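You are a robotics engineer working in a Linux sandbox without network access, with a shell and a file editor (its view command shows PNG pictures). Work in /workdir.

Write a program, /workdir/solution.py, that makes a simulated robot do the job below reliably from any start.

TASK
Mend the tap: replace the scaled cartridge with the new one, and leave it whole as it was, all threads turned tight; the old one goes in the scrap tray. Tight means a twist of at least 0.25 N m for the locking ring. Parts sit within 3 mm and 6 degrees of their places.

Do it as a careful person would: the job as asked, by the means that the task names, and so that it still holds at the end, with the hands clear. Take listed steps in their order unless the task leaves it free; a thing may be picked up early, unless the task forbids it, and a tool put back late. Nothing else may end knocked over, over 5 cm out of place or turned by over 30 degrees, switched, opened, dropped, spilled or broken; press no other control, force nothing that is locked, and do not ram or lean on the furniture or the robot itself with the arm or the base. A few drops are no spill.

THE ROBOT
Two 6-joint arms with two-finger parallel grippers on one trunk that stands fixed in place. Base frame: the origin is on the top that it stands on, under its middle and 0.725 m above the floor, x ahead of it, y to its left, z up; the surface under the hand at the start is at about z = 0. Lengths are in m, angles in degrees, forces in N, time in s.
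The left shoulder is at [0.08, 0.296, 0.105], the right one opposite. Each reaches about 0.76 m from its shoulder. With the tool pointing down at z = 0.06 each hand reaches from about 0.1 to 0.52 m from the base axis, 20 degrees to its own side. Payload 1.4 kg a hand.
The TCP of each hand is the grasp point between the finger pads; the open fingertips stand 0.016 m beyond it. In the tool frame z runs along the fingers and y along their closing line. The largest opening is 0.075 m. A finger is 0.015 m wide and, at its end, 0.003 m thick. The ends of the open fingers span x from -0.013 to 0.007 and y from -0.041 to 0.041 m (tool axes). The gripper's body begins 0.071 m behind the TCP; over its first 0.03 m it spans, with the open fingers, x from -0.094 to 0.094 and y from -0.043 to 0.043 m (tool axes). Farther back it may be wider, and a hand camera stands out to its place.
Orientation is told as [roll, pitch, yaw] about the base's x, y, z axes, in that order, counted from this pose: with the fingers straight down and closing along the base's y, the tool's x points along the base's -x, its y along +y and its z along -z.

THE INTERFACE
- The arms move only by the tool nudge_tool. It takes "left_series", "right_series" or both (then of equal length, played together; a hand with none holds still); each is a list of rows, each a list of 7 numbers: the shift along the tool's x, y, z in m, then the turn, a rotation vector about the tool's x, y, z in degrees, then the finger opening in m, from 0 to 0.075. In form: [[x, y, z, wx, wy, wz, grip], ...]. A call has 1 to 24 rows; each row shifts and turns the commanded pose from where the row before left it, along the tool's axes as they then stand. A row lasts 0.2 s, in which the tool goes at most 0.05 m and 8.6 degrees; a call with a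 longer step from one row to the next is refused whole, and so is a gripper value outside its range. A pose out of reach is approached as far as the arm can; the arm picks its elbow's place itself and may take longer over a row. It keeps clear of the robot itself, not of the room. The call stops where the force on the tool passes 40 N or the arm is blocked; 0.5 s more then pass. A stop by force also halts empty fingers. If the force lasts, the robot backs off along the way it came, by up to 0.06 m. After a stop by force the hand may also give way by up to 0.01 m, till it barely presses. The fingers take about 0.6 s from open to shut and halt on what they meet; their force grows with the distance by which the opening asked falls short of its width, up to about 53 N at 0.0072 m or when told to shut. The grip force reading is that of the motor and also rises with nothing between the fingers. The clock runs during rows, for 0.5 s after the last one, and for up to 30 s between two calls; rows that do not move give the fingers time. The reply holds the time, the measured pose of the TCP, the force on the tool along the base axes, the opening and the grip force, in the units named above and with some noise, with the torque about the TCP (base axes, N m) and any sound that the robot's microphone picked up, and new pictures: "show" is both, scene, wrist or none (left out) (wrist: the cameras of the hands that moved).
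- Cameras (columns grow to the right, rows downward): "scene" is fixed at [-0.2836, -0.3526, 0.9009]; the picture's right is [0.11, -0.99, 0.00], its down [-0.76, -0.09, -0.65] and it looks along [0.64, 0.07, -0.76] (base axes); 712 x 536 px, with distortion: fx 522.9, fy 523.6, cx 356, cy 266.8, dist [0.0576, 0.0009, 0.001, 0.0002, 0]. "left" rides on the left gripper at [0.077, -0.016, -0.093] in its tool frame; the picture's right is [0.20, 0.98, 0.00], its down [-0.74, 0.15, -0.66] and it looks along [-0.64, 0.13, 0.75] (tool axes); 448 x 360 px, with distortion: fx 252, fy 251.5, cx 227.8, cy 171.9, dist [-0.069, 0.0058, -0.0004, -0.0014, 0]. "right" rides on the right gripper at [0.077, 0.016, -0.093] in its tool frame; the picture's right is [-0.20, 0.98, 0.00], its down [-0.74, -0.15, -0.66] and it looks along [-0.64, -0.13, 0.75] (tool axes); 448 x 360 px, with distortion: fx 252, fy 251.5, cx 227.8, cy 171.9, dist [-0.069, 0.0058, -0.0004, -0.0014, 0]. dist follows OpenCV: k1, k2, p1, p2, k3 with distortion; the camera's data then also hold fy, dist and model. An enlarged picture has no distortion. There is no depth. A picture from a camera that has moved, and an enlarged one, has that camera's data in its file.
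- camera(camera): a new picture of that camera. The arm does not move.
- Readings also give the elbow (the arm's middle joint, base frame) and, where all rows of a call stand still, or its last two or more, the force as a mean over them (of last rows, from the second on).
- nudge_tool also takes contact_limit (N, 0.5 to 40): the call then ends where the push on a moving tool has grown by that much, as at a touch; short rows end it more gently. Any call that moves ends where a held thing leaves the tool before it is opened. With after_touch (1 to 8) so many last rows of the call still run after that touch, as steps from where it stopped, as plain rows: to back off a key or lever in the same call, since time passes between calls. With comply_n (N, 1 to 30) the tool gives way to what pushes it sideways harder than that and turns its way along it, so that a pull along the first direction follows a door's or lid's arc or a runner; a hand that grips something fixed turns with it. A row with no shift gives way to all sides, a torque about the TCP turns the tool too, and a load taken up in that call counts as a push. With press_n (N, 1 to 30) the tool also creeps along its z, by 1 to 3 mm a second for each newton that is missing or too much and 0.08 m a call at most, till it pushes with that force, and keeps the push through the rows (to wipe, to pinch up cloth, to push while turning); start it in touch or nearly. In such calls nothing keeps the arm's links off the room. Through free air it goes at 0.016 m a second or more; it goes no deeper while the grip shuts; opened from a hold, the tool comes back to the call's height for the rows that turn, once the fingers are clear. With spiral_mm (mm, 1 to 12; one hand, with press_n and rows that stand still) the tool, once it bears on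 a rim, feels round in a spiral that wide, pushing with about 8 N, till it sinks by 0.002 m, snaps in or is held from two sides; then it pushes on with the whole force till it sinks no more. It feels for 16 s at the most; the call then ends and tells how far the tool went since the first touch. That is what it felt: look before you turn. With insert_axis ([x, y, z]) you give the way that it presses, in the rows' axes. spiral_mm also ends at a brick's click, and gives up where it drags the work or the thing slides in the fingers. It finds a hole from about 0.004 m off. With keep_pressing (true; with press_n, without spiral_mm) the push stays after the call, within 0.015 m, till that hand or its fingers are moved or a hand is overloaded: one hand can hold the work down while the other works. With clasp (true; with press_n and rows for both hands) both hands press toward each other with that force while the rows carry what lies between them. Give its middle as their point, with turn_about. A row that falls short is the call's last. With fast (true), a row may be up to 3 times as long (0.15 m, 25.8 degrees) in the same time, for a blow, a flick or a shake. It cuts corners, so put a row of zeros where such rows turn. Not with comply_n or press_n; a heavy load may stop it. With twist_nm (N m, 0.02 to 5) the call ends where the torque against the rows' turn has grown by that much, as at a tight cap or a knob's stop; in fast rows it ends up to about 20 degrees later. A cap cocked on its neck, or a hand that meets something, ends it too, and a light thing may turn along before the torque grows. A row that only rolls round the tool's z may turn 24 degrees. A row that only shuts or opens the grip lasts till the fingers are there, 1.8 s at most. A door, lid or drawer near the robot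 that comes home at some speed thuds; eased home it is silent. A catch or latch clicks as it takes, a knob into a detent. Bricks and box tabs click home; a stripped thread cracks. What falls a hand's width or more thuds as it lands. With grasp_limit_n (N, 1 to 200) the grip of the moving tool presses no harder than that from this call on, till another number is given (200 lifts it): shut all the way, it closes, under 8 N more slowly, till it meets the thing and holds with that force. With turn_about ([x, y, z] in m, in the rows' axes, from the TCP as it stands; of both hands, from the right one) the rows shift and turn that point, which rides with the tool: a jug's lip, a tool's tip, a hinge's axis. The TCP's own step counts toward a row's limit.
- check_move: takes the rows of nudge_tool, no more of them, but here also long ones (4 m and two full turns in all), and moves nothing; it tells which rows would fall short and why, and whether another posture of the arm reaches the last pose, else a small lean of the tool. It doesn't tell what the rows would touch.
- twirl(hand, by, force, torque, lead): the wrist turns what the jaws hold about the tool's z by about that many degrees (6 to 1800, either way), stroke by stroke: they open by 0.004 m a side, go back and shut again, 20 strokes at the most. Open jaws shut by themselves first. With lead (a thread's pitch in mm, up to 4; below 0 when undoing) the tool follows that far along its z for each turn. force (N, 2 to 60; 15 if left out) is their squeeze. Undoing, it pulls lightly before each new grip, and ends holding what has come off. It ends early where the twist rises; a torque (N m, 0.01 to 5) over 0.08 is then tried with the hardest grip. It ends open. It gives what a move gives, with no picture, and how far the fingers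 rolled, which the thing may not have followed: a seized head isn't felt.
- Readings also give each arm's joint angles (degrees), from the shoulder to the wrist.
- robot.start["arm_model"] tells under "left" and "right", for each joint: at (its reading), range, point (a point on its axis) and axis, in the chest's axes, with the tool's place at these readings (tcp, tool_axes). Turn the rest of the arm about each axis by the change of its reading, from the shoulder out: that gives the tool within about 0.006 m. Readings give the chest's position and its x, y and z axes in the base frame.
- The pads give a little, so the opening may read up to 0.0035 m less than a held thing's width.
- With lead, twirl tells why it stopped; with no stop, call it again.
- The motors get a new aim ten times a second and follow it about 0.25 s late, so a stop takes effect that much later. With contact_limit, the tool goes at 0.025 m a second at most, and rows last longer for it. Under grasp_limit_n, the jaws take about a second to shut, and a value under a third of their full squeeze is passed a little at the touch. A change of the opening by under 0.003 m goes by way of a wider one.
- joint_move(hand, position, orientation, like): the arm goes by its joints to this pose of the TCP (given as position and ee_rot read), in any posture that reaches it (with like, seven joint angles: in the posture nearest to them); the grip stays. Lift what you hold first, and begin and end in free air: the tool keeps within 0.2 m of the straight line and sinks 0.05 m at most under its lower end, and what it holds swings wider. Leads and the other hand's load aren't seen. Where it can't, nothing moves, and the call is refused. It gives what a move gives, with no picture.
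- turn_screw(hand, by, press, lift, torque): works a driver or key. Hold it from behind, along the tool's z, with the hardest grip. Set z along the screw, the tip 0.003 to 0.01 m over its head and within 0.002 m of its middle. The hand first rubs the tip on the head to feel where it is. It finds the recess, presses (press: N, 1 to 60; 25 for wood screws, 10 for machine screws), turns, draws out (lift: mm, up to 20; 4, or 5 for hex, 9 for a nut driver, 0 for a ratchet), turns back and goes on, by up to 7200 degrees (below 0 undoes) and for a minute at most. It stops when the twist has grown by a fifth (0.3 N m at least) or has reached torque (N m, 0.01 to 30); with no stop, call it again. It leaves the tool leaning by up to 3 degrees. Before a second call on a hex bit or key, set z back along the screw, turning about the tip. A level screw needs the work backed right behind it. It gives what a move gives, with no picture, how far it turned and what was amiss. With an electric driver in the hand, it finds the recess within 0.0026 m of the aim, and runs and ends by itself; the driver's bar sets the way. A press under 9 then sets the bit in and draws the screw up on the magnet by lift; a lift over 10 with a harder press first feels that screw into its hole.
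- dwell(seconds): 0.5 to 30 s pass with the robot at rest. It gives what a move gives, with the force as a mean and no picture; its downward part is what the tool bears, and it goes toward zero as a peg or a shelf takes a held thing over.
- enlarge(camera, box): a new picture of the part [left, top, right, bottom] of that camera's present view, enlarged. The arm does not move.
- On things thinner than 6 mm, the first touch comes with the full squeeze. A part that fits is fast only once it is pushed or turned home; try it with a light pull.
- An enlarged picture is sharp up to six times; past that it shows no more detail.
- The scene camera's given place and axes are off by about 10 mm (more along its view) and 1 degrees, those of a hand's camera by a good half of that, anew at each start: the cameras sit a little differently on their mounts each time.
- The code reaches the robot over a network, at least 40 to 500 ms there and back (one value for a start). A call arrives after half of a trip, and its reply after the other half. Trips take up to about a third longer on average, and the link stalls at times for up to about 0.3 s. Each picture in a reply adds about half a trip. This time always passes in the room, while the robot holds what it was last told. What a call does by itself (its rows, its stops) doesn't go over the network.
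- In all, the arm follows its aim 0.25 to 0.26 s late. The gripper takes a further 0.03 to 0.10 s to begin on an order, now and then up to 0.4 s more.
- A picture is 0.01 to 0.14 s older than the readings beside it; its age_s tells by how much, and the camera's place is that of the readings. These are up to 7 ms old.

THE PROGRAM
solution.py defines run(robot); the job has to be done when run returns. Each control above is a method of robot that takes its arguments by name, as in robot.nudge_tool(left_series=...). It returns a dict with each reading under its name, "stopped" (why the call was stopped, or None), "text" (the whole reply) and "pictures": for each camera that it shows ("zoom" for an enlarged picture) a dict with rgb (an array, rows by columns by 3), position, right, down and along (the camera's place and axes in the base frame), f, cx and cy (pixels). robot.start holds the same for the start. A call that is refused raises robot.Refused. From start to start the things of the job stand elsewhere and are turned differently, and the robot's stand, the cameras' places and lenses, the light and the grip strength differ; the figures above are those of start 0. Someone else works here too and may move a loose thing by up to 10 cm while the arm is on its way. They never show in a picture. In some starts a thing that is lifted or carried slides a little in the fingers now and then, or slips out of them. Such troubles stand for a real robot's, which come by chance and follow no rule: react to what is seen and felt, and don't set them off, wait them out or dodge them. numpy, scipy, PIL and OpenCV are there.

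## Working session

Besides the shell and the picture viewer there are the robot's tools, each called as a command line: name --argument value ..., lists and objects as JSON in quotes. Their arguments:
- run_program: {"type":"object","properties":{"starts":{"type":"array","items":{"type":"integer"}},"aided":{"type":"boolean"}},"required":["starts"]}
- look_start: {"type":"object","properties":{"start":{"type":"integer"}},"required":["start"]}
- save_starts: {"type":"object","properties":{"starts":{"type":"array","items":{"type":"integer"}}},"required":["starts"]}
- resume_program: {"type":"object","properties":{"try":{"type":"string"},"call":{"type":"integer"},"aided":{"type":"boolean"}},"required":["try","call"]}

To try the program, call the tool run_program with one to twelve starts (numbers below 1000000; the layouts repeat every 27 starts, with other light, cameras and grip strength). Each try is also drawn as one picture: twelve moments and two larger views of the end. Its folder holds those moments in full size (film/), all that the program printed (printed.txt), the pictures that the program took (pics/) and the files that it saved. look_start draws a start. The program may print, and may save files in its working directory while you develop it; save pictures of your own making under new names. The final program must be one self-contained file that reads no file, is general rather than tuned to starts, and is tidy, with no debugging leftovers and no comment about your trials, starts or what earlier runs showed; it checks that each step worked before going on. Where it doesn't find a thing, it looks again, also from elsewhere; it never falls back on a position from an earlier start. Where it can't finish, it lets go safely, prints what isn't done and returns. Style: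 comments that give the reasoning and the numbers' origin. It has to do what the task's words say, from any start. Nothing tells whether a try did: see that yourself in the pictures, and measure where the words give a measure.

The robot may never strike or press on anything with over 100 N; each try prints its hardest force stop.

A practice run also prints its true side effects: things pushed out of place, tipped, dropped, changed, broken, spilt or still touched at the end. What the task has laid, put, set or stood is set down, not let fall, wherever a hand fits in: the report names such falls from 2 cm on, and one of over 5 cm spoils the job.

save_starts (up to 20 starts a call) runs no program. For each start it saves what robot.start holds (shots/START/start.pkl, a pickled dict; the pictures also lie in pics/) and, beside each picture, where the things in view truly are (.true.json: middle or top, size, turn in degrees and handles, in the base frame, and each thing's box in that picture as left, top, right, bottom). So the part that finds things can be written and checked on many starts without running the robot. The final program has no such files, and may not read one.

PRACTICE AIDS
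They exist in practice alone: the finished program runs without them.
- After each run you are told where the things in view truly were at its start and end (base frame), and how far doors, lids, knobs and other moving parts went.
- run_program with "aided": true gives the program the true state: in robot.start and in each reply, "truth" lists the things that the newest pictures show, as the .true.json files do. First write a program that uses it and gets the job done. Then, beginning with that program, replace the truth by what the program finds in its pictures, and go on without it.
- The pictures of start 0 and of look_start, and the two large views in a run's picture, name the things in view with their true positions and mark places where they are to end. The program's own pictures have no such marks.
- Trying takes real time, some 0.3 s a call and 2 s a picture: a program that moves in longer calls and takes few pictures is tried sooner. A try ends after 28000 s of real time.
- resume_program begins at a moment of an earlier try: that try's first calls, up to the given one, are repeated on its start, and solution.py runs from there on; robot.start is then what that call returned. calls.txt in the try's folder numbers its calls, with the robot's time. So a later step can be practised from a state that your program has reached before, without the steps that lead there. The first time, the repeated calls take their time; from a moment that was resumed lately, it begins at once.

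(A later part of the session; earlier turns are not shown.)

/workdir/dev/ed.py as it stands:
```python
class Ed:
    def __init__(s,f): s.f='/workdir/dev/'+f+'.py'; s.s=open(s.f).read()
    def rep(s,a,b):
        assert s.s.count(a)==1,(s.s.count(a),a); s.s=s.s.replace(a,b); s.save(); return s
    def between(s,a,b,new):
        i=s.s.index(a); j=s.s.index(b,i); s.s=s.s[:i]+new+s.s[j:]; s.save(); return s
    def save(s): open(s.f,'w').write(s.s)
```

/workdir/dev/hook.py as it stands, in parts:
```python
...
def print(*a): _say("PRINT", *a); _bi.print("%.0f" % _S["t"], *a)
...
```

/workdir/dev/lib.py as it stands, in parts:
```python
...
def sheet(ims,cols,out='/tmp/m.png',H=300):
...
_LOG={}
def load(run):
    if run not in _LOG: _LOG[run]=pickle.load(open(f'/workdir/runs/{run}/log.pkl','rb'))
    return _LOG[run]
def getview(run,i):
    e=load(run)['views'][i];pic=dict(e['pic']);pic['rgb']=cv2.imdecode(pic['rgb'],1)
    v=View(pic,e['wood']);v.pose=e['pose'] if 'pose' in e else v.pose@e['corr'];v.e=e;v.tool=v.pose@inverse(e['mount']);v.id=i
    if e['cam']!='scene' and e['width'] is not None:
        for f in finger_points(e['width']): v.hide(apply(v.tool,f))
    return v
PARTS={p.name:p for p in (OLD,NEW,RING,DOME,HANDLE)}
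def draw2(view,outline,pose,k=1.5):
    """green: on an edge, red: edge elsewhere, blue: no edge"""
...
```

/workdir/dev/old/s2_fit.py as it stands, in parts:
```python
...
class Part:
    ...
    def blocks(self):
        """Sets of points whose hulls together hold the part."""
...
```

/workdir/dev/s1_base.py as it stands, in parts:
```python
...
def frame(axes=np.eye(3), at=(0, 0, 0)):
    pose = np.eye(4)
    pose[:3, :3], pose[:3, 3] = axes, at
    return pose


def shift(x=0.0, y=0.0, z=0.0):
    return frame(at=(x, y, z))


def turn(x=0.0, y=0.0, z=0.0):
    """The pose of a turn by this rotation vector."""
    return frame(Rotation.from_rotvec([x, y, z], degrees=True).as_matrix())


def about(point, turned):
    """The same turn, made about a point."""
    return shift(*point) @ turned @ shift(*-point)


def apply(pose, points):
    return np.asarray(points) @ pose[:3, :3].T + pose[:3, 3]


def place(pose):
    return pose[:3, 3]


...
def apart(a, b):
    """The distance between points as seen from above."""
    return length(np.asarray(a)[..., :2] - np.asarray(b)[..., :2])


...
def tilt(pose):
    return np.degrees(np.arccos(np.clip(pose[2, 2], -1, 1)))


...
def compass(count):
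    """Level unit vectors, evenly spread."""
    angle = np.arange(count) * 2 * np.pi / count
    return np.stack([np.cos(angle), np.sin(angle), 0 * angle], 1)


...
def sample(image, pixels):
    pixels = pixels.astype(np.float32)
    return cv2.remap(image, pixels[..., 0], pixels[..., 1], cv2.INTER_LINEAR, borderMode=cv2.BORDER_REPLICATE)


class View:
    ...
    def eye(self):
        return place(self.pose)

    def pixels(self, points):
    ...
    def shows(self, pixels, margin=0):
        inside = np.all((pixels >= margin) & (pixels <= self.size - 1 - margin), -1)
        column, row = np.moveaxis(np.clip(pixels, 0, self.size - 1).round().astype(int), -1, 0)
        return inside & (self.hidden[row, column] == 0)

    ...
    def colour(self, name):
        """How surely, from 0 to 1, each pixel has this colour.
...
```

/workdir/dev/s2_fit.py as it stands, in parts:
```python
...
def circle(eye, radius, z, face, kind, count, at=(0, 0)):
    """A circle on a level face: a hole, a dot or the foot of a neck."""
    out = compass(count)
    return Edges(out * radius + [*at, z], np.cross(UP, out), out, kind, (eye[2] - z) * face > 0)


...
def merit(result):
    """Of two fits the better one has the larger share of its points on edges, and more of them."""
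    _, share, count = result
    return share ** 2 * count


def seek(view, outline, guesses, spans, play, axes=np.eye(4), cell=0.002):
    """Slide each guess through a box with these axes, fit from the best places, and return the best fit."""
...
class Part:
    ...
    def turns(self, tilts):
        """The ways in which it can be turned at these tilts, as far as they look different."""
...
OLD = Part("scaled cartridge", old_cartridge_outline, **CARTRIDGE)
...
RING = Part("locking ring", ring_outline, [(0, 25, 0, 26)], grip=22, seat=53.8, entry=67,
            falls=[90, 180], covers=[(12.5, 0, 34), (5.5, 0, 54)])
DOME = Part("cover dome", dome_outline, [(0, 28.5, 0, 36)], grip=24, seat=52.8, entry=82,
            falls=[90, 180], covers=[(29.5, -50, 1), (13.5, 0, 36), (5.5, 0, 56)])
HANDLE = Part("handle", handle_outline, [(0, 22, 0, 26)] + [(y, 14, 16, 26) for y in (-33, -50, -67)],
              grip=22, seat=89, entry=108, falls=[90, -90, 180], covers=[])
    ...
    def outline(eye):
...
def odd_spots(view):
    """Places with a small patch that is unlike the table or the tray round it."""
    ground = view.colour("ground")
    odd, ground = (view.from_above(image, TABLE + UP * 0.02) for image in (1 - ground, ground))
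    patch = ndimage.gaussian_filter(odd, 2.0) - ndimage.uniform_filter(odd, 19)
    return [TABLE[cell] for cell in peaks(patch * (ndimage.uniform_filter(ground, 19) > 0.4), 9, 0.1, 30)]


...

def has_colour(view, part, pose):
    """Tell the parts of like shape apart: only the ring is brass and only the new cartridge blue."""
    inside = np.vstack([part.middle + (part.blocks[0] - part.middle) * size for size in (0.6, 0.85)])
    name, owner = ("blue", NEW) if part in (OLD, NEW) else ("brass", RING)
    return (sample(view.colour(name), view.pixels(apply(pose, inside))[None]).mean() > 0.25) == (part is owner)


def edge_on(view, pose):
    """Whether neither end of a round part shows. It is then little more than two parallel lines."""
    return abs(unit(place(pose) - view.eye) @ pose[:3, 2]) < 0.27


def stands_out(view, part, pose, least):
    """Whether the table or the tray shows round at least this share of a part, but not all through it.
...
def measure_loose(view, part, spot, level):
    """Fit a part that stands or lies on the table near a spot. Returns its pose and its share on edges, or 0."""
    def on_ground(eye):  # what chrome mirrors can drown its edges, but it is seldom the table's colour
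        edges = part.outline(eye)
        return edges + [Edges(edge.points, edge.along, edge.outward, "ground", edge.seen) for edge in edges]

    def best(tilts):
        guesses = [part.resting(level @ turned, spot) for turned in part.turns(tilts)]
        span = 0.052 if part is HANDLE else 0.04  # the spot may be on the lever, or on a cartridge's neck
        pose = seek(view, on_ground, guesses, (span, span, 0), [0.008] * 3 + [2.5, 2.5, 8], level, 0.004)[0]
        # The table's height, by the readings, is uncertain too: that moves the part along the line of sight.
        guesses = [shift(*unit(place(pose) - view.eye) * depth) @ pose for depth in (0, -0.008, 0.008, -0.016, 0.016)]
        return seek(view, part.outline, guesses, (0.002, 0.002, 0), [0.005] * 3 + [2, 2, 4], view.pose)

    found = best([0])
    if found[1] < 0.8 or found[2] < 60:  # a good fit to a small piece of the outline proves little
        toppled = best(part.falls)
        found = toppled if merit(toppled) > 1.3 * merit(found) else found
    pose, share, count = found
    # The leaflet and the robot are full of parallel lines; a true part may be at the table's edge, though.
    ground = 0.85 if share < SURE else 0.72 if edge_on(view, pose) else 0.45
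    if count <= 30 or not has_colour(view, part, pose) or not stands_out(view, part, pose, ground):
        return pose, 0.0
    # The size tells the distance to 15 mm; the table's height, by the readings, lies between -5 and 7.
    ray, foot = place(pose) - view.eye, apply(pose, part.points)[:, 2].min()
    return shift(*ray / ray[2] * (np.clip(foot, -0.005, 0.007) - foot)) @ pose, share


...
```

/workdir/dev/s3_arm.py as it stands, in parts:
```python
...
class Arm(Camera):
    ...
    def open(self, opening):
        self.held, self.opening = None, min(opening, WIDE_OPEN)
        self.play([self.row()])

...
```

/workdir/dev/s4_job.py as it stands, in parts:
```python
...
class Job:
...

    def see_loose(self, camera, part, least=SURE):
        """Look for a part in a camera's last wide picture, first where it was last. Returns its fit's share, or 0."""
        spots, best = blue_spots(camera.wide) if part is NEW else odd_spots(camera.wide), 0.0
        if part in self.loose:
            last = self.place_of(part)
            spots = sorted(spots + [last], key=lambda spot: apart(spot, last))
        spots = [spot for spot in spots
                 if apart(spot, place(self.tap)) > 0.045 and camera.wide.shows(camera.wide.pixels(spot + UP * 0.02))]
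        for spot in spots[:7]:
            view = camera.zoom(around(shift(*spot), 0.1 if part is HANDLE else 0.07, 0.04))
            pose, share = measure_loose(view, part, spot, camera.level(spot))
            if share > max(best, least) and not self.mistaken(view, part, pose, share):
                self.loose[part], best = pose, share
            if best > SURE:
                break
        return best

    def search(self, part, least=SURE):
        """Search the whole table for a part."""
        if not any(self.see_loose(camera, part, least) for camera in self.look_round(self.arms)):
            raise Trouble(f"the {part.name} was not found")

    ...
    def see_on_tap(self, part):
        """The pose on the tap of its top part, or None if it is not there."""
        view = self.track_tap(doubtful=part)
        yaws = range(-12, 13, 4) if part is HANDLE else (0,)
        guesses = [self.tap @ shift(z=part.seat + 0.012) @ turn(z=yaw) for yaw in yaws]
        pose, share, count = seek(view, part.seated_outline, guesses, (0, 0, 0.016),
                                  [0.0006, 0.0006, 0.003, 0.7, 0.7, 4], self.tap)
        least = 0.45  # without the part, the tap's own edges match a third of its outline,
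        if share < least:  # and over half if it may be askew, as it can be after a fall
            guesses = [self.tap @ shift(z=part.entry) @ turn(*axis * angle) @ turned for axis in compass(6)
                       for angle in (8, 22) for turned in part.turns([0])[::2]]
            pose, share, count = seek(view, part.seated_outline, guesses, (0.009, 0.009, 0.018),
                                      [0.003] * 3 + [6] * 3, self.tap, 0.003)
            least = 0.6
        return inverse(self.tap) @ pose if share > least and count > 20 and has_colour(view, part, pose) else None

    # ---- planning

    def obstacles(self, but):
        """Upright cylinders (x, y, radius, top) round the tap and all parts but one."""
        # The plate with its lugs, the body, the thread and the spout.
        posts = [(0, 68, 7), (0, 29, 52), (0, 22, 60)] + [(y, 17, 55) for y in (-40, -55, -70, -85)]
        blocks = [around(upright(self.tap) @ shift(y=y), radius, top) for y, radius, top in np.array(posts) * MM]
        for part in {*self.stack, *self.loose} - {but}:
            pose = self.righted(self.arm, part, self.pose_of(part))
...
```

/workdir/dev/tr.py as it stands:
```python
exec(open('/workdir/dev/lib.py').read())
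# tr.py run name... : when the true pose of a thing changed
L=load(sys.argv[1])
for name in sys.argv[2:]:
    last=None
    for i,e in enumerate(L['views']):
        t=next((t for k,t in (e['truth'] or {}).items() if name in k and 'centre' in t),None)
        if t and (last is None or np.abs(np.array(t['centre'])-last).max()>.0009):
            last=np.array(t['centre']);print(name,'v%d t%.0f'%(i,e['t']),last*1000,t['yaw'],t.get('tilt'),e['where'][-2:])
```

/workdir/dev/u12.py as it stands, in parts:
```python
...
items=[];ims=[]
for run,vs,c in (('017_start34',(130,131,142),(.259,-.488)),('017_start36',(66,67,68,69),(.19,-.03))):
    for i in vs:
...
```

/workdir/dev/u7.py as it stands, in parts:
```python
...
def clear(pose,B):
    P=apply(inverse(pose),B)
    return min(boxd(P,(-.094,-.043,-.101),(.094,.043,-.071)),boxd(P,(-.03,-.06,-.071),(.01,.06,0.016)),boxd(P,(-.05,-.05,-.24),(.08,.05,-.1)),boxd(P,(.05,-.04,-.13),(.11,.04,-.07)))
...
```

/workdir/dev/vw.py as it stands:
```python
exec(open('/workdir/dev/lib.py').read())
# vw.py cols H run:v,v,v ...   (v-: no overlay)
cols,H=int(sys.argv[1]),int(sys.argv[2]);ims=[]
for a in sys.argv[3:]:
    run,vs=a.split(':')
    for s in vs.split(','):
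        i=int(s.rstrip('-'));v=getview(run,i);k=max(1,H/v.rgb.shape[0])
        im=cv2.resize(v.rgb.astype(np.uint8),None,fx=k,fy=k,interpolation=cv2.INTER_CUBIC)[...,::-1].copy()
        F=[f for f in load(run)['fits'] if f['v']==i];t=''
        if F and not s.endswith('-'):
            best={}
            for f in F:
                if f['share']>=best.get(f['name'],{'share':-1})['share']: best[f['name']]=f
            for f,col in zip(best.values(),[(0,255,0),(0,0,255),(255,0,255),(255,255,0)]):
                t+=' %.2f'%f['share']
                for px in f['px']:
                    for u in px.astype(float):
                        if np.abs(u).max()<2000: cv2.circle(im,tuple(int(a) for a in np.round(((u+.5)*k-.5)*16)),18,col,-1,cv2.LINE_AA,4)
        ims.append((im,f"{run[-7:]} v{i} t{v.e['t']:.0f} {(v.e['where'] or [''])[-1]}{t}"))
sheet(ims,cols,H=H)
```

```bash
cd /workdir; for s in 163 164 172 173; do grep -v -E "Warn|_say|isinstance|Not done" runs/020_start$s/printed.txt | tr '\n' '|' | cut -c1-500; echo; done; grep -n -E "SEE_ON_TAP|seated" runs/020_start163/log.txt | tail -8 | cut -c1-170
```

```text
222 TEST natural drop locking ring 6 9|226 Trouble: the locking ring slipped.|727 Trouble: the locking ring was not found.|1232 Trouble: the locking ring was not found.|1718 Trouble: the locking ring was not found.|t = f(self, *a, **k)|               ~^^^^^^^^^^^^^^^|  File "solution.py", line 1116, in lookout|    arm.travel(pose)|    ~~~~~~~~~~^^^^^^|  File "solution.py", line 1000, in travel|    self.move(self.route(self.pose, goal) or [goal])|    ~~~~~~~~~^^^^^^^^^^^^^^^^^^^^^^^^^^^^^^^^^^^^^

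104 TEST natural drop handle 4 7|109 Trouble: the handle slipped.|282 TEST tilted drop cover dome 0 57 0.109|286 Trouble: test drop cover dome.|434 TEST natural drop locking ring 5 8|439 Trouble: the locking ring slipped.|872 Trouble: the locking ring was not found.|1305 Trouble: the locking ring was not found.|1720 Trouble: the locking ring was not found.|2145 Trouble: the locking ring was not found.|                                                    ~~~~~~~~~~~~~~~^^^^^^^^^^^|  File "solution

49 TEST natural drop handle 1 4|52 Trouble: the handle slipped.|631 Trouble: the left hand cannot see the handle.|1207 Trouble: the left hand cannot see the handle.|1732 Trouble: the left hand cannot see the handle.|tion.py", line 1805, in g|    try: out = f(self, *a, **k)|               ~^^^^^^^^^^^^^^^|  File "solution.py", line 1139, in hover|    self.look(arm)|    ~~~~~~~~~^^^^^|  File "solution.py", line 1090, in look|    view = camera.look()|  File "solution.py", line 769, in look|    self

54 TEST tilted drop handle 90 77 0.092|58 Trouble: test drop handle.|155 TEST natural drop cover dome 7 10|159 Trouble: the cover dome slipped.|411 Trouble: the right hand cannot see the cover dome.|618 Trouble: the right hand cannot see the cover dome.|808 Trouble: the right hand cannot see the cover dome.|1006 Trouble: the right hand cannot see the cover dome.|1185 Trouble: the right hand cannot see the cover dome.|

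1046: 774.2   seek v231 seated 0.20/25 moved [-0.5  0.1  1.9][-0.  -0.1  0. ] -> <[ 264.7 -162.7   65.9][ -2.    0.4 -45.3]>
1047: 774.2   seek v231 seated 0.39/48 moved [ -3.6  -7.8 -16.2][12.   0.1 -0. ] -> <[ 257.9 -164.8   48.3][ 18.1   0.6 -45.3]>
1803:1273.6  SEE_ON_TAP locking ring
1806:1273.6   seek v422 seated 0.21/26 moved [-0.5  0.1  1.8][-0.  -0.2 -0. ] -> <[ 264.8 -162.9   66.4][ -1.9   0.3 -45.3]>
1807:1273.6   seek v422 seated 0.34/42 moved [ -3.7  -9.9 -12.1][12.4 -1.8 -0.2] -> <[ 256.3 -166.6   52.8][ 18.5  -1.3 -45.9]>
2575:1757.9  SEE_ON_TAP locking ring
2578:1757.9   seek v616 seated 0.20/24 moved [-0.4  0.1  1.8][-0.  -0.2 -0. ] -> <[ 265.  -163.1   66.1][ -1.9   0.4 -45.4]>
2579:1757.9   seek v616 seated 0.36/45 moved [ -4.   -8.4 -15. ][12.3  0.3  0. ] -> <[ 257.5 -165.4   49.7][ 18.5   0.8 -45.4]>
```

```bash
cd /workdir; python3 - <<'E'
exec(open('/workdir/dev/lib.py').read())
for run,name,t0 in (('020_start164','locking ring',439),('020_start172','tap handle',52),('020_start173','cover dome',159)):
    V=load(run)['views'];L=[]
    for i,v in enumerate(V):
        t=(v['truth'] or {}).get(name)
        if t0<v['t']<t0+200 and t and v['cam']!='scene':
            b=t['box'] if 'box' in t else None
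            L.append((i,int(v['t']),v['where'][-1][:6],v['cam'][0],None if b is None else int(max(b[2]-b[0],b[3]-b[1]))))
    print(run,L[:14],t and {k:t[k] for k in t if k!='box'})
E
grep -n -E "seated" runs/020_start163/log.txt | sed -n '12,16p' | cut -c1-150
```

```text
020_start164 [(95, 447, 'hover', 'r', None), (113, 488, 'search', 'r', None), (114, 488, 'see_lo', 'r', None), (115, 488, 'see_lo', 'r', None), (116, 488, 'see_lo', 'r', None), (117, 488, 'see_lo', 'r', None), (118, 488, 'see_lo', 'r', None), (119, 488, 'see_lo', 'r', None), (120, 488, 'see_lo', 'r', None), (129, 525, 'search', 'r', None), (130, 525, 'see_lo', 'r', None), (131, 525, 'see_lo', 'r', None), (132, 525, 'see_lo', 'r', None), (133, 525, 'see_lo', 'r', None)] {'name': 'locking ring', 'centre': [0.031, -0.451, 0.013], 'size': [0.05, 0.05, 0.025], 'yaw': 66.0, 'tilt': 180, 'foot_top_z': [0.0, 0.025]}
020_start172 [(18, 60, 'hover', 'l', None), (19, 60, 'track_', 'l', None), (20, 69, 'hover', 'l', None), (21, 69, 'see_lo', 'l', None), (22, 69, 'see_lo', 'l', None), (23, 69, 'see_lo', 'l', None), (24, 69, 'see_lo', 'l', None), (25, 69, 'see_lo', 'l', None), (26, 69, 'see_lo', 'l', None), (27, 69, 'see_lo', 'l', None), (32, 157, 'hover', 'l', None), (33, 157, 'see_lo', 'l', None), (34, 157, 'see_lo', 'l', None), (35, 157, 'see_lo', 'l', None)] {'name': 'tap handle', 'centre': [0.277, 0.097, 0.021], 'size': [0.044, 0.1, 0.026], 'yaw': -22.0, 'tilt': 90, 'foot_top_z': [-0.003, 0.045]}
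020_start173 [(37, 167, 'hover', 'r', None), (38, 167, 'track_', 'r', None), (39, 174, 'hover', 'r', None), (40, 174, 'see_lo', 'r', None), (41, 174, 'see_lo', 'r', None), (42, 174, 'see_lo', 'r', None), (43, 174, 'see_lo', 'r', None), (44, 174, 'see_lo', 'r', None), (45, 174, 'see_lo', 'r', None), (46, 174, 'see_lo', 'r', None), (55, 206, 'search', 'r', None), (56, 206, 'see_lo', 'r', None), (57, 206, 'see_lo', 'r', None), (58, 206, 'see_lo', 'r', None)] {'name': 'cover dome', 'centre': [0.225, -0.204, 0.029], 'size': [0.057, 0.057, 0.036], 'yaw': 74.0, 'tilt': 29, 'foot_top_z': [-0.004, 0.063]}
1806:1273.6   seek v422 seated 0.21/26 moved [-0.5  0.1  1.8][-0.  -0.2 -0. ] -> <[ 264.8 -162.9   66.4][ -1.9   0.3 -45.3]>
1807:1273.6   seek v422 seated 0.34/42 moved [ -3.7  -9.9 -12.1][12.4 -1.8 -0.2] -> <[ 256.3 -166.6   52.8][ 18.5  -1.3 -45.9]>
2578:1757.9   seek v616 seated 0.20/24 moved [-0.4  0.1  1.8][-0.  -0.2 -0. ] -> <[ 265.  -163.1   66.1][ -1.9   0.4 -45.4]>
2579:1757.9   seek v616 seated 0.36/45 moved [ -4.   -8.4 -15. ][12.3  0.3  0. ] -> <[ 257.5 -165.4   49.7][ 18.5   0.8 -45.4]>
```

```bash
cd /workdir; python3 dev/vw.py 4 300 020_start163:231,230- 020_start164:95-,113- 020_start172:18-,20-,21 020_start173:39-,40,41,37- 020_start164:129-; python3 dev/tr.py 020_start163 "locking ring" | tail -2 | cut -c1-200
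```

```text
locking ring v35 t222 [ 266. -158.  130.] -92.0 1 ['pick_up', 'track_held']
locking ring v36 t235 [ 268. -167.   90.] -135.0 44 ['recover', 'hover']
```

View /tmp/m.png

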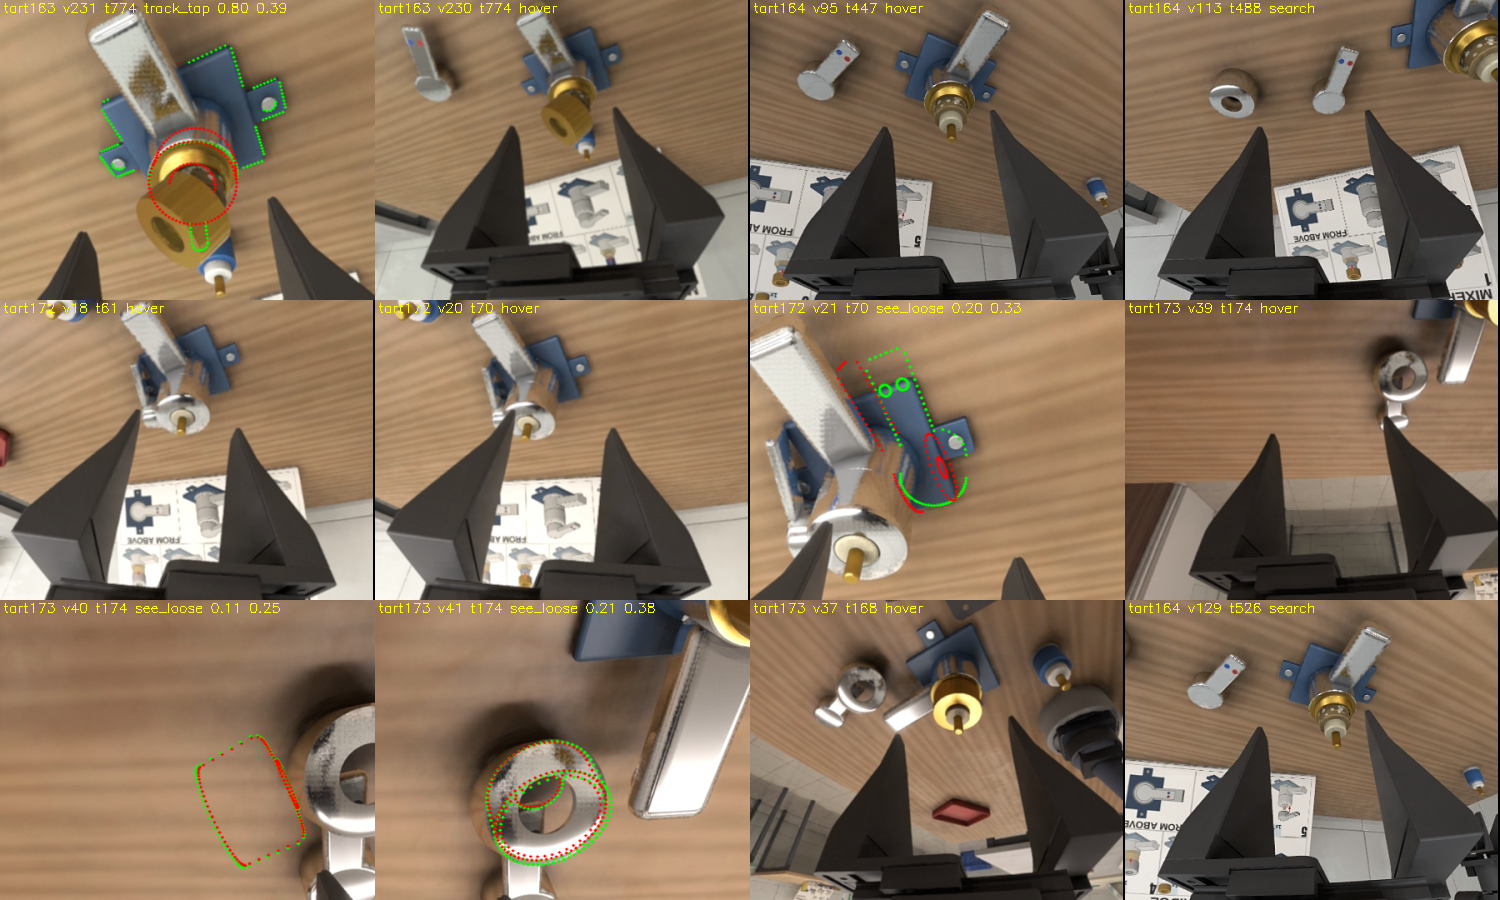

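```bash
cd /workdir; cat > dev/slips.py <<'E'
import glob,os,re,pickle,sys,numpy as np
# real slips: where in the flow, tool height, and where the part ended
for d in sorted(glob.glob('/workdir/runs/%s*'%sys.argv[1])):
    if not os.path.exists(d+'/log.txt'): continue
    L=open(d+'/log.txt').read().split('\n');ev=[];test=-99;step='';t0=0;p=''
    for l in L:
        m=re.match(r'\s*([\d.]+) +(.*)',l)
        if not m: continue
        t,s=float(m[1]),m[2]
        if 'TEST' in s: test=t
        if re.match('PICK_UP|SET_DOWN|PUT_ON|LIFT_OFF|HOVER|SNAP_HOME|PRESS|SCREW|UNSCREW',s): step=s.split()[0]
        if 'grasp_limit' in s: t0=t
        q=re.search(r'p=\[(.*?)\]',s)
        if q: p=np.array(q[1].split(),float)
        if 'PRINT' in s and 'slipped' in s and t-test>12: ev.append((t,re.search('the (.*) slipped',s)[1],step,t-t0,p))
    if not ev: continue
    V=pickle.load(open(d+'/log.pkl','rb'))['views'] if os.path.exists(d+'/log.pkl') else []
    for t,name,step,dt,p in ev:
        n='tap handle' if name=='handle' else name
        a=next((v['truth'][n] for v in V if v['t']>t+1 and v.get('truth') and n in v['truth']),None);tap=next((v['tap'] for v in V if v['t']>t and v.get('tap') is not None),None)
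        s=''
        if a and tap is not None: c=np.array(a['centre'])*1000;s='-> z%.0f tilt %s moved %.0f, from tap %.0f (tool %.0f)'%(c[2],a.get('tilt'),np.hypot(*(c-p)[:2]),np.hypot(*(c-tap[:3,3]*1000)[:2]),np.hypot(*(p-tap[:3,3]*1000)[:2]))
        print(os.path.basename(d)[:3],os.path.basename(d)[9:],'%.0f'%t,name,step,'%.0fs z%.0f'%(dt,p[2]),s,'OK' if any('mended' in l for l in L) else 'fail')
E
python3 dev/slips.py 01; python3 dev/slips.py 02; ls runs | cut -c1-3 | uniq -c | tr '\n' ' '
```

```text
015 18 84 handle SET_DOWN 45s z165 -> z13 tilt 180 moved 105, from tap 239 (tool 158) fail
015 6 317 new cartridge SET_DOWN 6s z168 -> z33 tilt 0 moved 54, from tap 214 (tool 207) fail
016 30 246 scaled cartridge LIFT_OFF 2s z115 -> z83 tilt 0 moved 20, from tap 27 (tool 9) fail
018 114 201 locking ring SET_DOWN 12s z169 -> z78 tilt 14 moved 79, from tap 8 (tool 84) OK
018 115 208 locking ring LIFT_OFF 8s z142 -> z78 tilt 12 moved 2, from tap 2 (tool 1) OK
018 126 356 new cartridge PUT_ON 5s z164 -> z33 tilt 0 moved 77, from tap 179 (tool 132) OK
018 127 67 cover dome SET_DOWN 8s z168 -> z22 tilt 180 moved 146, from tap 427 (tool 363) OK
018 127 548 cover dome PUT_ON 4s z168 -> z18 tilt 180 moved 173, from tap 340 (tool 193) OK
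018 127 870 cover dome SET_DOWN 5s z168 -> z18 tilt 0 moved 23, from tap 240 (tool 261) OK
019 136 45 handle SET_DOWN 10s z54 -> z13 tilt 0 moved 27, from tap 191 (tool 201) OK
019 136 428 handle LIFT_OFF 2s z141 -> z103 tilt 1 moved 30, from tap 23 (tool 7) OK
019 143 788 cover dome PUT_ON 6s z168 -> z18 tilt 0 moved 158, from tap 289 (tool 133) OK
019 147 57 handle SET_DOWN 10s z163 -> z13 tilt 0 moved 84, from tap 255 (tool 171) OK
019 147 567 handle SET_DOWN 7s z167 -> z13 tilt 180 moved 147, from tap 118 (tool 126) OK
019 147 4960 handle PICK_UP 3s z54 -> z13 tilt 180 moved 36, from tap 142 (tool 178) OK
020 174 203 handle PRESS 14s z53 -> z18 tilt 90 moved 89, from tap 125 (tool 162) fail
      1 003       1 004       4 005       1 006       1 007       1 008       1 009       4 010       2 011       3 012       6 013      12 014      12 015      12 016      12 017      12 018      12 019      12 020 
```

```bash
cd /workdir; python3 - <<'E'
exec(open('/workdir/dev/lib.py').read())
run='020_start164';V=load(run)['views'];P=np.array([.031,-.451,.013]);ims=[]
for i,e in enumerate(V):
    if 439<e['t']<872 and e['where'][-1] in('search','hover') :
        v=getview(run,i);px=v.pixels(P);ok=v.shows(px)
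        if ok and e['cam']!='scene' or (ok and not ims):
            im=v.rgb.astype(np.uint8)[...,::-1].copy();cv2.circle(im,tuple(px.astype(int).tolist()),25,(0,255,0),1);ims.append((im,f'v{i} {e["cam"]}'))
            print(i,e['cam'],px,[ (s*1000)[:2].astype(int).tolist() for s in odd_spots(v)][:30], min(apart(s,P) for s in odd_spots(v)))
sheet(ims,3,H=400)
E
python3 -c "
import pickle;s=pickle.load(open('/workdir/shots/0/start.pkl','rb'));print(s['arm_model']['right']['range'])"
```

```text
105 scene [273.8 384. ] [[320, -290], [150, 160], [190, -115], [30, -465], [235, -195], [285, -195], [375, 115], [285, 10], [275, -115], [275, -35], [580, -470], [770, -510], [285, -410], [715, -450], [65, -390], [-30, -45], [365, 185], [235, 70], [515, -95], [200, 210], [230, 235], [450, 430], [70, 190], [-44, 40], [105, -190], [375, 295], [230, 150], [70, 310], [-440, 850], [615, 480]] 0.014035668847618211
256 left [243.3 314.9] [[164, -280], [565, -235], [570, -265], [575, -295], [560, -210], [54, -215], [70, -755], [580, -325], [554, -180], [710, -760], [690, -725], [550, -150], [585, -355], [40, 15], [105, 265], [590, -385], [595, -415], [84, -655], [600, -445], [70, -395], [605, -475], [640, -630], [610, -505], [625, -585], [5, -660], [10, -600], [-35, -475], [615, -535], [-15, -425], [44, -850]] 0.05283937925449165
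[[-148.0, 173.0], [-88.0, 118.0], [0.0, 0.0], [2.0, 175.0], [-88.0, 88.0], [2.0, 178.0], [-118.0, 118.0]]
```

View /tmp/m.png

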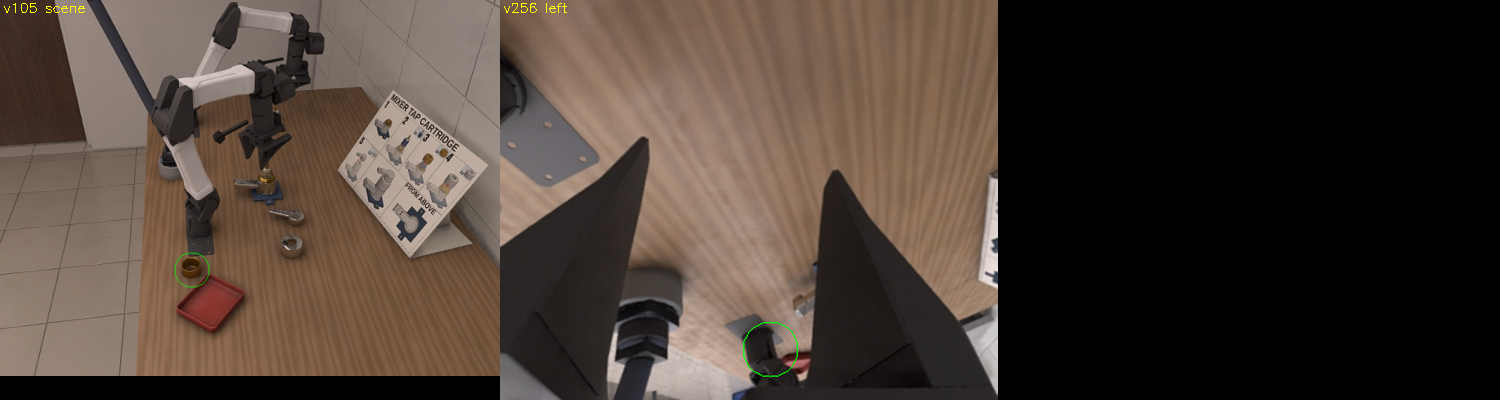

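```bash
cd /workdir; python3 - <<'E'
exec(open('/workdir/dev/ed.py').read())
e=Ed('s4_job')
e.rep('''            spots = sorted(spots + [last], key=lambda spot: apart(spot, last))
''','''            spots = sorted(spots + [last], key=lambda spot: min(apart(spot, last), 0.1))  # then the most striking
''')
e.rep("for spot in spots[:7]:","for spot in spots[:9]:")
E
cat > /tmp/u32.py <<'E'
exec(open('/workdir/dev/lib.py').read())
import os
def askew(view,part,tap,angs,n,span):
    guesses=[tap@shift(z=part.entry)@turn(*axis*angle)@turned for axis in compass(n) for angle in angs for turned in part.turns([0])[::2]]
    return seek(view,part.seated_outline,guesses,(span,span,0.018),[0.003]*3+[6]*3,tap,0.003)
ims=[]
for d in sorted(glob.glob('/workdir/runs/01[78]*')+glob.glob('/workdir/runs/020*')):
    run=os.path.basename(d)
    try: D=load(run)
    except: continue
    seen=set();n=0
    for k,f in enumerate(D['fits']):
        if f['name']=='seated_outline' and 'recover' in f['where'] and f['v'] not in seen and f['share']<.45:
            seen.add(f['v']);n+=1
            if n>2: break
            v=getview(run,f['v']);tap=D['fits'][k-1]['pose'];z=(inverse(tap)@f['guess'])[2,3]-.012
            part=min((RING,DOME,HANDLE,OLD),key=lambda p:abs(p.seat-z))
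            if part is HANDLE: continue
            t=(v.e['truth'] or {}).get(part.name);s=''
            for angs,m,span in (((8,22),6,.009),((10,26,42),12,.012)):
                p,sh,c=askew(v,part,tap,angs,m,span);r=inverse(tap)@p;s+=' | %.2f/%d col%d t%.0f %s'%(sh,c,has_colour(v,part,p),tilt(r),place(r)*1000)
            on=t and apart(t['centre'],place(tap))<.03
            print(run[:3],run[9:],f['v'],part.name[:7],'ON' if on else '--',t and t['tilt'],s)
            if on: ims.append(draw2(v,part.seated_outline,p))
    _LOG.clear()
sheet(ims,4)
E
python3 /tmp/u32.py
```

```text
017 34 108 cover d ON 38  | 0.69/34 col1 t23 [-1.3 -5.8 69.6] | 0.62/40 col1 t41 [ 7.1  0.4 69.7]
017 41 117 cover d -- None  | 0.29/15 col0 t23 [-9.  -9.6 63.9] | 0.43/21 col0 t42 [-11.7  -0.   63. ]
017 41 122 cover d -- None  | 0.30/13 col0 t8 [-9.8 -8.8 64. ] | 0.39/19 col0 t43 [-11.8  -0.2  63. ]
018 114 40 locking ON 14  | 0.80/96 col1 t15 [-0.8  0.1 62.9] | 0.80/98 col1 t15 [-1.   0.2 62.8]
018 115 49 locking ON 12  | 0.87/105 col1 t11 [-0.   1.3 62.6] | 0.89/108 col1 t11 [ 0.   1.5 62.4]
018 126 84 scaled  -- 0  | 0.40/34 col1 t24 [ 8.8 -8.7 53.1] | 0.28/27 col1 t44 [11.5 -8.9 63.6]
018 127 21 cover d -- 180  | 0.36/16 col0 t8 [ -9.7 -10.6  62.3] | 0.49/24 col0 t43 [12.3 -6.5 65. ]
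018 127 120 cover d -- 180  | 0.38/19 col0 t21 [-8.2 -3.5 63.5] | 0.51/25 col0 t43 [12.  -6.2 65. ]
020 162 26 cover d -- 180  | 0.29/14 col0 t7 [-8.8 -8.8 64.2] | 0.44/21 col0 t40 [-13.    0.4  64.5]
020 163 37 locking ON 44  | 0.38/47 col1 t20 [-3.6 -5.1 49.2] | 0.53/62 col1 t44 [ 1.3  3.3 74.7]
020 163 231 locking ON 44  | 0.40/49 col1 t20 [-3.5 -5.5 50. ] | 0.56/66 col1 t44 [ 1.3  3.3 74.9]
020 164 72 cover d -- 90  | 0.31/13 col0 t20 [-2.9 -8.  77.1] | 0.42/18 col0 t43 [-10.5 -11.7  63.3]
020 173 38 cover d -- 29  | 0.50/25 col0 t23 [-8.3  9.8 61.7] | 0.44/19 col0 t39 [-12.1 -10.7  64.3]
020 178 59 scaled  -- 0  | 0.26/23 col1 t24 [ 0.5 -8.4 45. ] | 0.27/26 col1 t42 [-12.  -12.7  68.8]
020 178 85 scaled  -- 0  | 0.27/23 col1 t24 [ 0.6 -8.9 44.4] | 0.34/31 col1 t43 [-11.7 -11.8  67.2]
020 182 39 locking -- 180  | 0.36/44 col1 t8 [-2.3 -1.8 48.4] | 0.38/45 col1 t25 [-4.1 -0.1 51.8]
020 182 101 scaled  -- None  | 0.23/19 col1 t23 [ 6.2 -9.4 46.8] | 0.32/33 col1 t42 [-0.1 -6.  49.9]
020 184 64 locking -- None  | 0.41/50 col1 t9 [-3.3  2.7 48.8] | 0.40/49 col1 t9 [-3.3  2.7 48.8]
020 186 88 locking -- 180  | 0.52/56 col1 t28 [ 2.  -4.6 61.4] | 0.50/53 col1 t28 [ 2.2 -4.8 61.9]
020 186 152 scaled  -- None  | 0.31/30 col1 t21 [ 7.3 -8.6 43.5] | 0.38/34 col1 t45 [ 4.   6.3 50.2]
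```

```bash
cd /workdir; cat > /tmp/u33.py <<'E'
exec(open('/workdir/dev/lib.py').read())
src=open('/tmp/u32.py').read(); exec(src[src.index('def askew'):src.index('ims=[]')])
ims=[]
for run,i,part in (('018_start114',40,RING),('018_start115',49,RING),('020_start163',37,RING),('020_start163',231,RING),('020_start182',39,RING),('020_start184',64,RING),('020_start186',88,RING),('017_start34',108,DOME)):
    D=load(run);k=next(k for k,f in enumerate(D['fits']) if f['v']==i and f['name']=='seated_outline');tap=D['fits'][k-1]['pose'];v=getview(run,i)
    p,sh,c=askew(v,part,tap,(10,26,42),12,.012)
    inside = np.vstack([part.middle + (part.blocks[0] - part.middle) * size for size in (0.6, 0.85)])
    print(run,i,'%.2f/%d'%(sh,c),'brass %.2f'%sample(v.colour('brass'), v.pixels(apply(p, inside))[None]).mean())
    ims.append(draw2(v,part.seated_outline,p))
sheet(ims,4)
E
python3 /tmp/u33.py
```

```text
018_start114 40 0.80/98 brass 0.89
018_start115 49 0.89/108 brass 0.86
020_start163 37 0.53/62 brass 1.00
020_start163 231 0.56/66 brass 1.00
020_start182 39 0.38/45 brass 0.46
020_start184 64 0.40/49 brass 0.38
020_start186 88 0.50/53 brass 0.50
017_start34 108 0.62/40 brass 0.00
```

View /tmp/m.png

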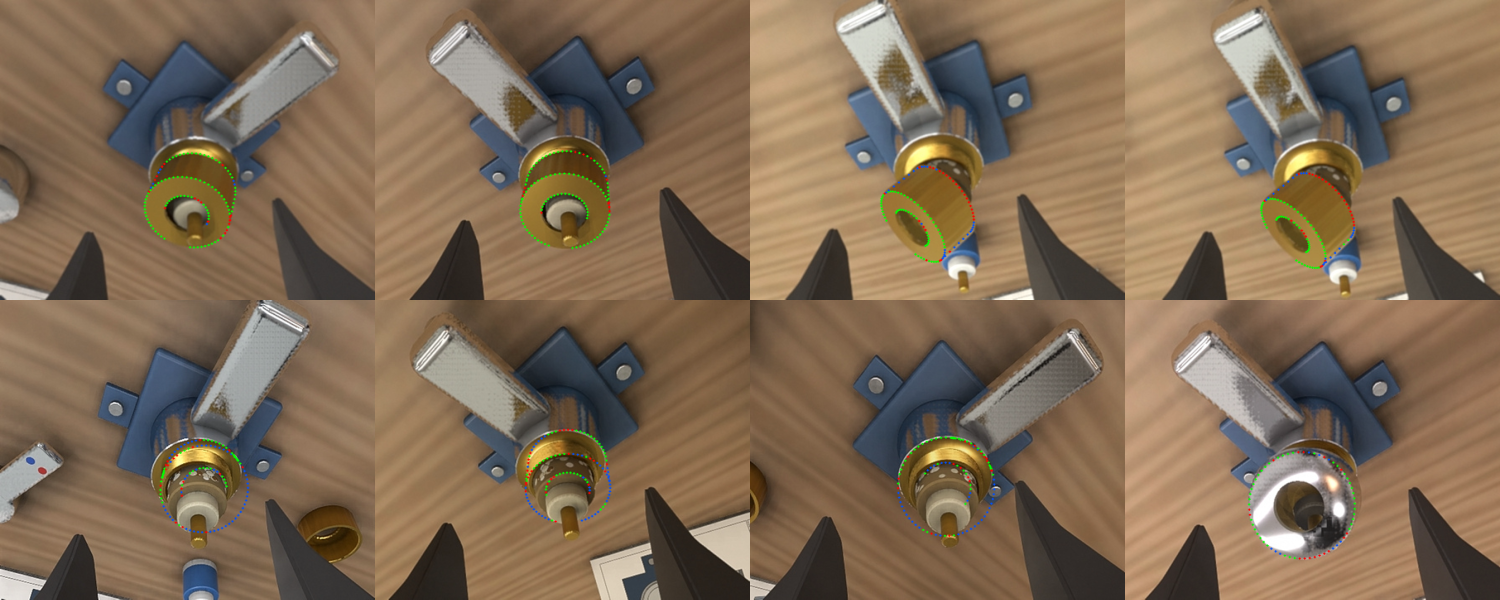

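```bash
cd /workdir; python3 - <<'E'
exec(open('/workdir/dev/ed.py').read())
e=Ed('s4_job')
e.between('''        least = 0.45  # without''','''    # ---- planning''','''        seen = share > 0.45 and has_colour(view, part, pose)  # without it, the tap's edges match a third of its outline
        if not seen:  # after a fall it may hang askew; the bare thread then passes for half a ring
            guesses = [self.tap @ shift(z=part.entry) @ turn(*axis * angle) @ turned for axis in compass(12)
                       for angle in (10, 26, 42) for turned in part.turns([0])[::2]]
            pose, share, count = seek(view, part.seated_outline, guesses, (0.012, 0.012, 0.018),
                                      [0.003] * 3 + [6] * 3, self.tap, 0.003)
            seen = share > 0.5 and has_colour(view, part, pose, 0.65)
        return inverse(self.tap) @ pose if seen and count > 20 else None

''')
e=Ed('s2_fit')
e.rep('def has_colour(view, part, pose):','def has_colour(view, part, pose, least=0.25):')
e.rep('''    return (sample(view.colour(name), view.pixels(apply(pose, inside))[None]).mean() > 0.25) == (part is owner)
''','''    share = sample(view.colour(name), view.pixels(apply(pose, inside))[None]).mean()
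    return share > least if part is owner else share < 0.25
''')
e.rep('''    pose, share, count = found
    # The leaflet''','''    if 0.25 < found[1] < 0.6:  # it may lean on something
        guesses = [about(apply(found[0], part.middle), turn(*axis * 22)) @ found[0] for axis in compass(8)]
        leaning = seek(view, part.outline, guesses, (0.009, 0.009, 0.012), [0.004] * 3 + [6] * 3, cell=0.003)
        found = leaning if leaning[1] > 0.6 and merit(leaning) > 1.5 * merit(found) else found
    pose, share, count = found
    # The leaflet''')
E
cat dev/u19.py | head -40
```

```text
exec(open('/workdir/dev/lib.py').read())
import collections
A=[r for k in (0,1) for r in pickle.load(open(f'/workdir/dev/new_{sys.argv[1]}{k}.pkl','rb'))];n=collections.Counter();ims=[];gain=[]
for a in A:
    part=PARTS[a['part']];t=a['truth'];old=a['up']
    if a['down'] is not None and merit(a['down'])>1.3*merit(old): old=a['down']
    new=a['S'][1]
    if len(a['S'])>2 and merit(a['S'][3])>1.3*merit(new): new=a['S'][3]
    pose=a['new'];err=1
    if t and 'centre' in t: err=apart(apply(new[0],(part.points.min(0)+part.points.max(0))/2),t['centre'])
    tl=tilt(inverse(a['level'])@new[0]);good=err<.05 and abs(tl-t.get('tilt',0))<25
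    k='none' if pose is None else 'good' if good else 'BAD';n[a['part'],k]+=1;gain.append(new[1]-old[1])
    if k=='BAD' or (sys.argv[1]=='true' and (k=='none' or new[1]<old[1]-.1)):
        print(k,a['run'],a['v'],a['part'],a['cam'][0],'old %.2f new %.2f/%d'%(old[1],new[1],new[2]),'tilt %.0f'%tl,t and t.get('tilt',0),'err %.0f'%(err*1000))
        ims.append((draw2(getview(a['run'],a['v']),part.outline,new[0]),f"{a['run'][4:]}:{a['v']} {k} {new[1]:.2f}"))
print(sorted(n.items()),'gain %.3f'%np.mean(gain),'time %.1f'%np.mean([a['dt'] for a in A]))
if ims: sheet(ims[:20],5,H=230)
```

```bash
cd /workdir; cat > /tmp/u34.py <<'E'
exec(open('/workdir/dev/lib.py').read())
import os,random
# leaning refinement on logged see_loose fits with middling shares: who is accepted?
random.seed(1);ims=[];n=0;k=int(sys.argv[1]);t0=time.time()
for d in (sorted(glob.glob('/workdir/runs/020*')+glob.glob('/workdir/runs/018*')))[k::2]:
    run=os.path.basename(d)
    try: D=load(run)
    except: continue
    F={}
    for f in D['fits']:
        if f['where'][-1]=='see_loose' and f['name']!='on_ground': F.setdefault(f['v'],[]).append(f)
    L=[(i,max(fs,key=lambda f:f['share']**2*f['count'])) for i,fs in F.items()];L=[(i,f) for i,f in L if .25<f['share']<.6]
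    random.shuffle(L);L=L[:45]
    if run.endswith('173'): L=[(41,max(F[41],key=lambda f:f['share']))]+L
    for i,f in L:
        part=next(p for p in PARTS.values() if p.outline.__name__==f['name']);v=getview(run,i);found=(f['pose'],f['share'],f['count']);n+=1
        guesses = [about(apply(found[0], part.middle), turn(*axis * 22)) @ found[0] for axis in compass(8)]
        le = seek(v, part.outline, guesses, (0.009, 0.009, 0.012), [0.004] * 3 + [6] * 3, cell=0.003)
        if le[1]>.55 and merit(le)>1.5*merit(found) and le[2]>30 and has_colour(v,part,le[0]) and stands_out(v,part,le[0],.72 if edge_on(v,le[0]) else .45):
            t=(v.e['truth'] or {}).get('tap handle' if part is HANDLE else part.name);err=apart(apply(le[0],part.middle),t['centre'])*1000 if t else -1
            print(run[:3],run[9:],i,v.e['cam'][0],part.name[:7],'%.2f/%d -> %.2f/%d tilt %.0f'%(*found[1:],*le[1:],tilt(le[0])),'truth',t and t['tilt'],'err %.0f'%err)
            ims.append(draw2(v,part.outline,le[0]))
    _LOG.clear()
print(n,time.time()-t0);sheet(ims[:15] or [np.zeros((9,9,3),np.uint8)],5,f'/tmp/m{k}.png',230)
E
python3 /tmp/u34.py 0 > /tmp/a0 & python3 /tmp/u34.py 1 > /tmp/a1; wait; cat /tmp/a0 /tmp/a1 | cut -c1-120 | head -70
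```

```text
020 166 53 r handle 0.57/43 -> 0.65/62 tilt 88 truth 90 err 9
020 173 458 r cover d 0.36/42 -> 0.65/61 tilt 31 truth 29 err 12
148 53.412437915802
165 66.89160442352295
```

```bash
cd /workdir; cat > /tmp/u35.py <<'E'
exec(open('/workdir/dev/lib.py').read())
run='020_start173';D=load(run);ims=[];P=np.array([.225,-.204,0]);seen=set()
for f in D['fits']:
    if f['where'][-1]=='see_loose' and f['name']=='on_ground' and f['v'] not in seen and D['views'][f['v']]['t']>160:
        v=getview(run,f['v']);spot=apply(f['guess'],DOME.middle)*[1,1,0]
        if apart(spot,P)>.03 or v.e['cam']=='scene' : continue
        seen.add(f['v'])
        p,s=measure_loose(v,DOME,spot,frame(f['guess'][:3,:3]) if tilt(f['guess'])<10 else np.eye(4))
        print(f['v'],'%.2f tilt %.0f'%(s,tilt(p)),apply(p,DOME.middle)*1000);ims.append(draw2(v,dome_outline,p))
        if len(ims)>=8: break
sheet(ims,4)
E
python3 /tmp/u35.py
```

```text
41 0.00 tilt 175 [ 253.6 -180.6    2. ]
73 0.00 tilt 91 [ 229.1 -184.3   14.9]
83 0.00 tilt 4 [ 248.  -177.1   11.1]
84 0.00 tilt 177 [ 251.4 -174.2    1.7]
91 0.00 tilt 86 [ 220.5 -185.5   19.8]
92 0.79 tilt 30 [ 223.1 -189.1   36.8]
99 0.00 tilt 4 [ 243.9 -198.5   22.1]
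100 0.00 tilt 2 [ 243.9 -198.    22.2]
```

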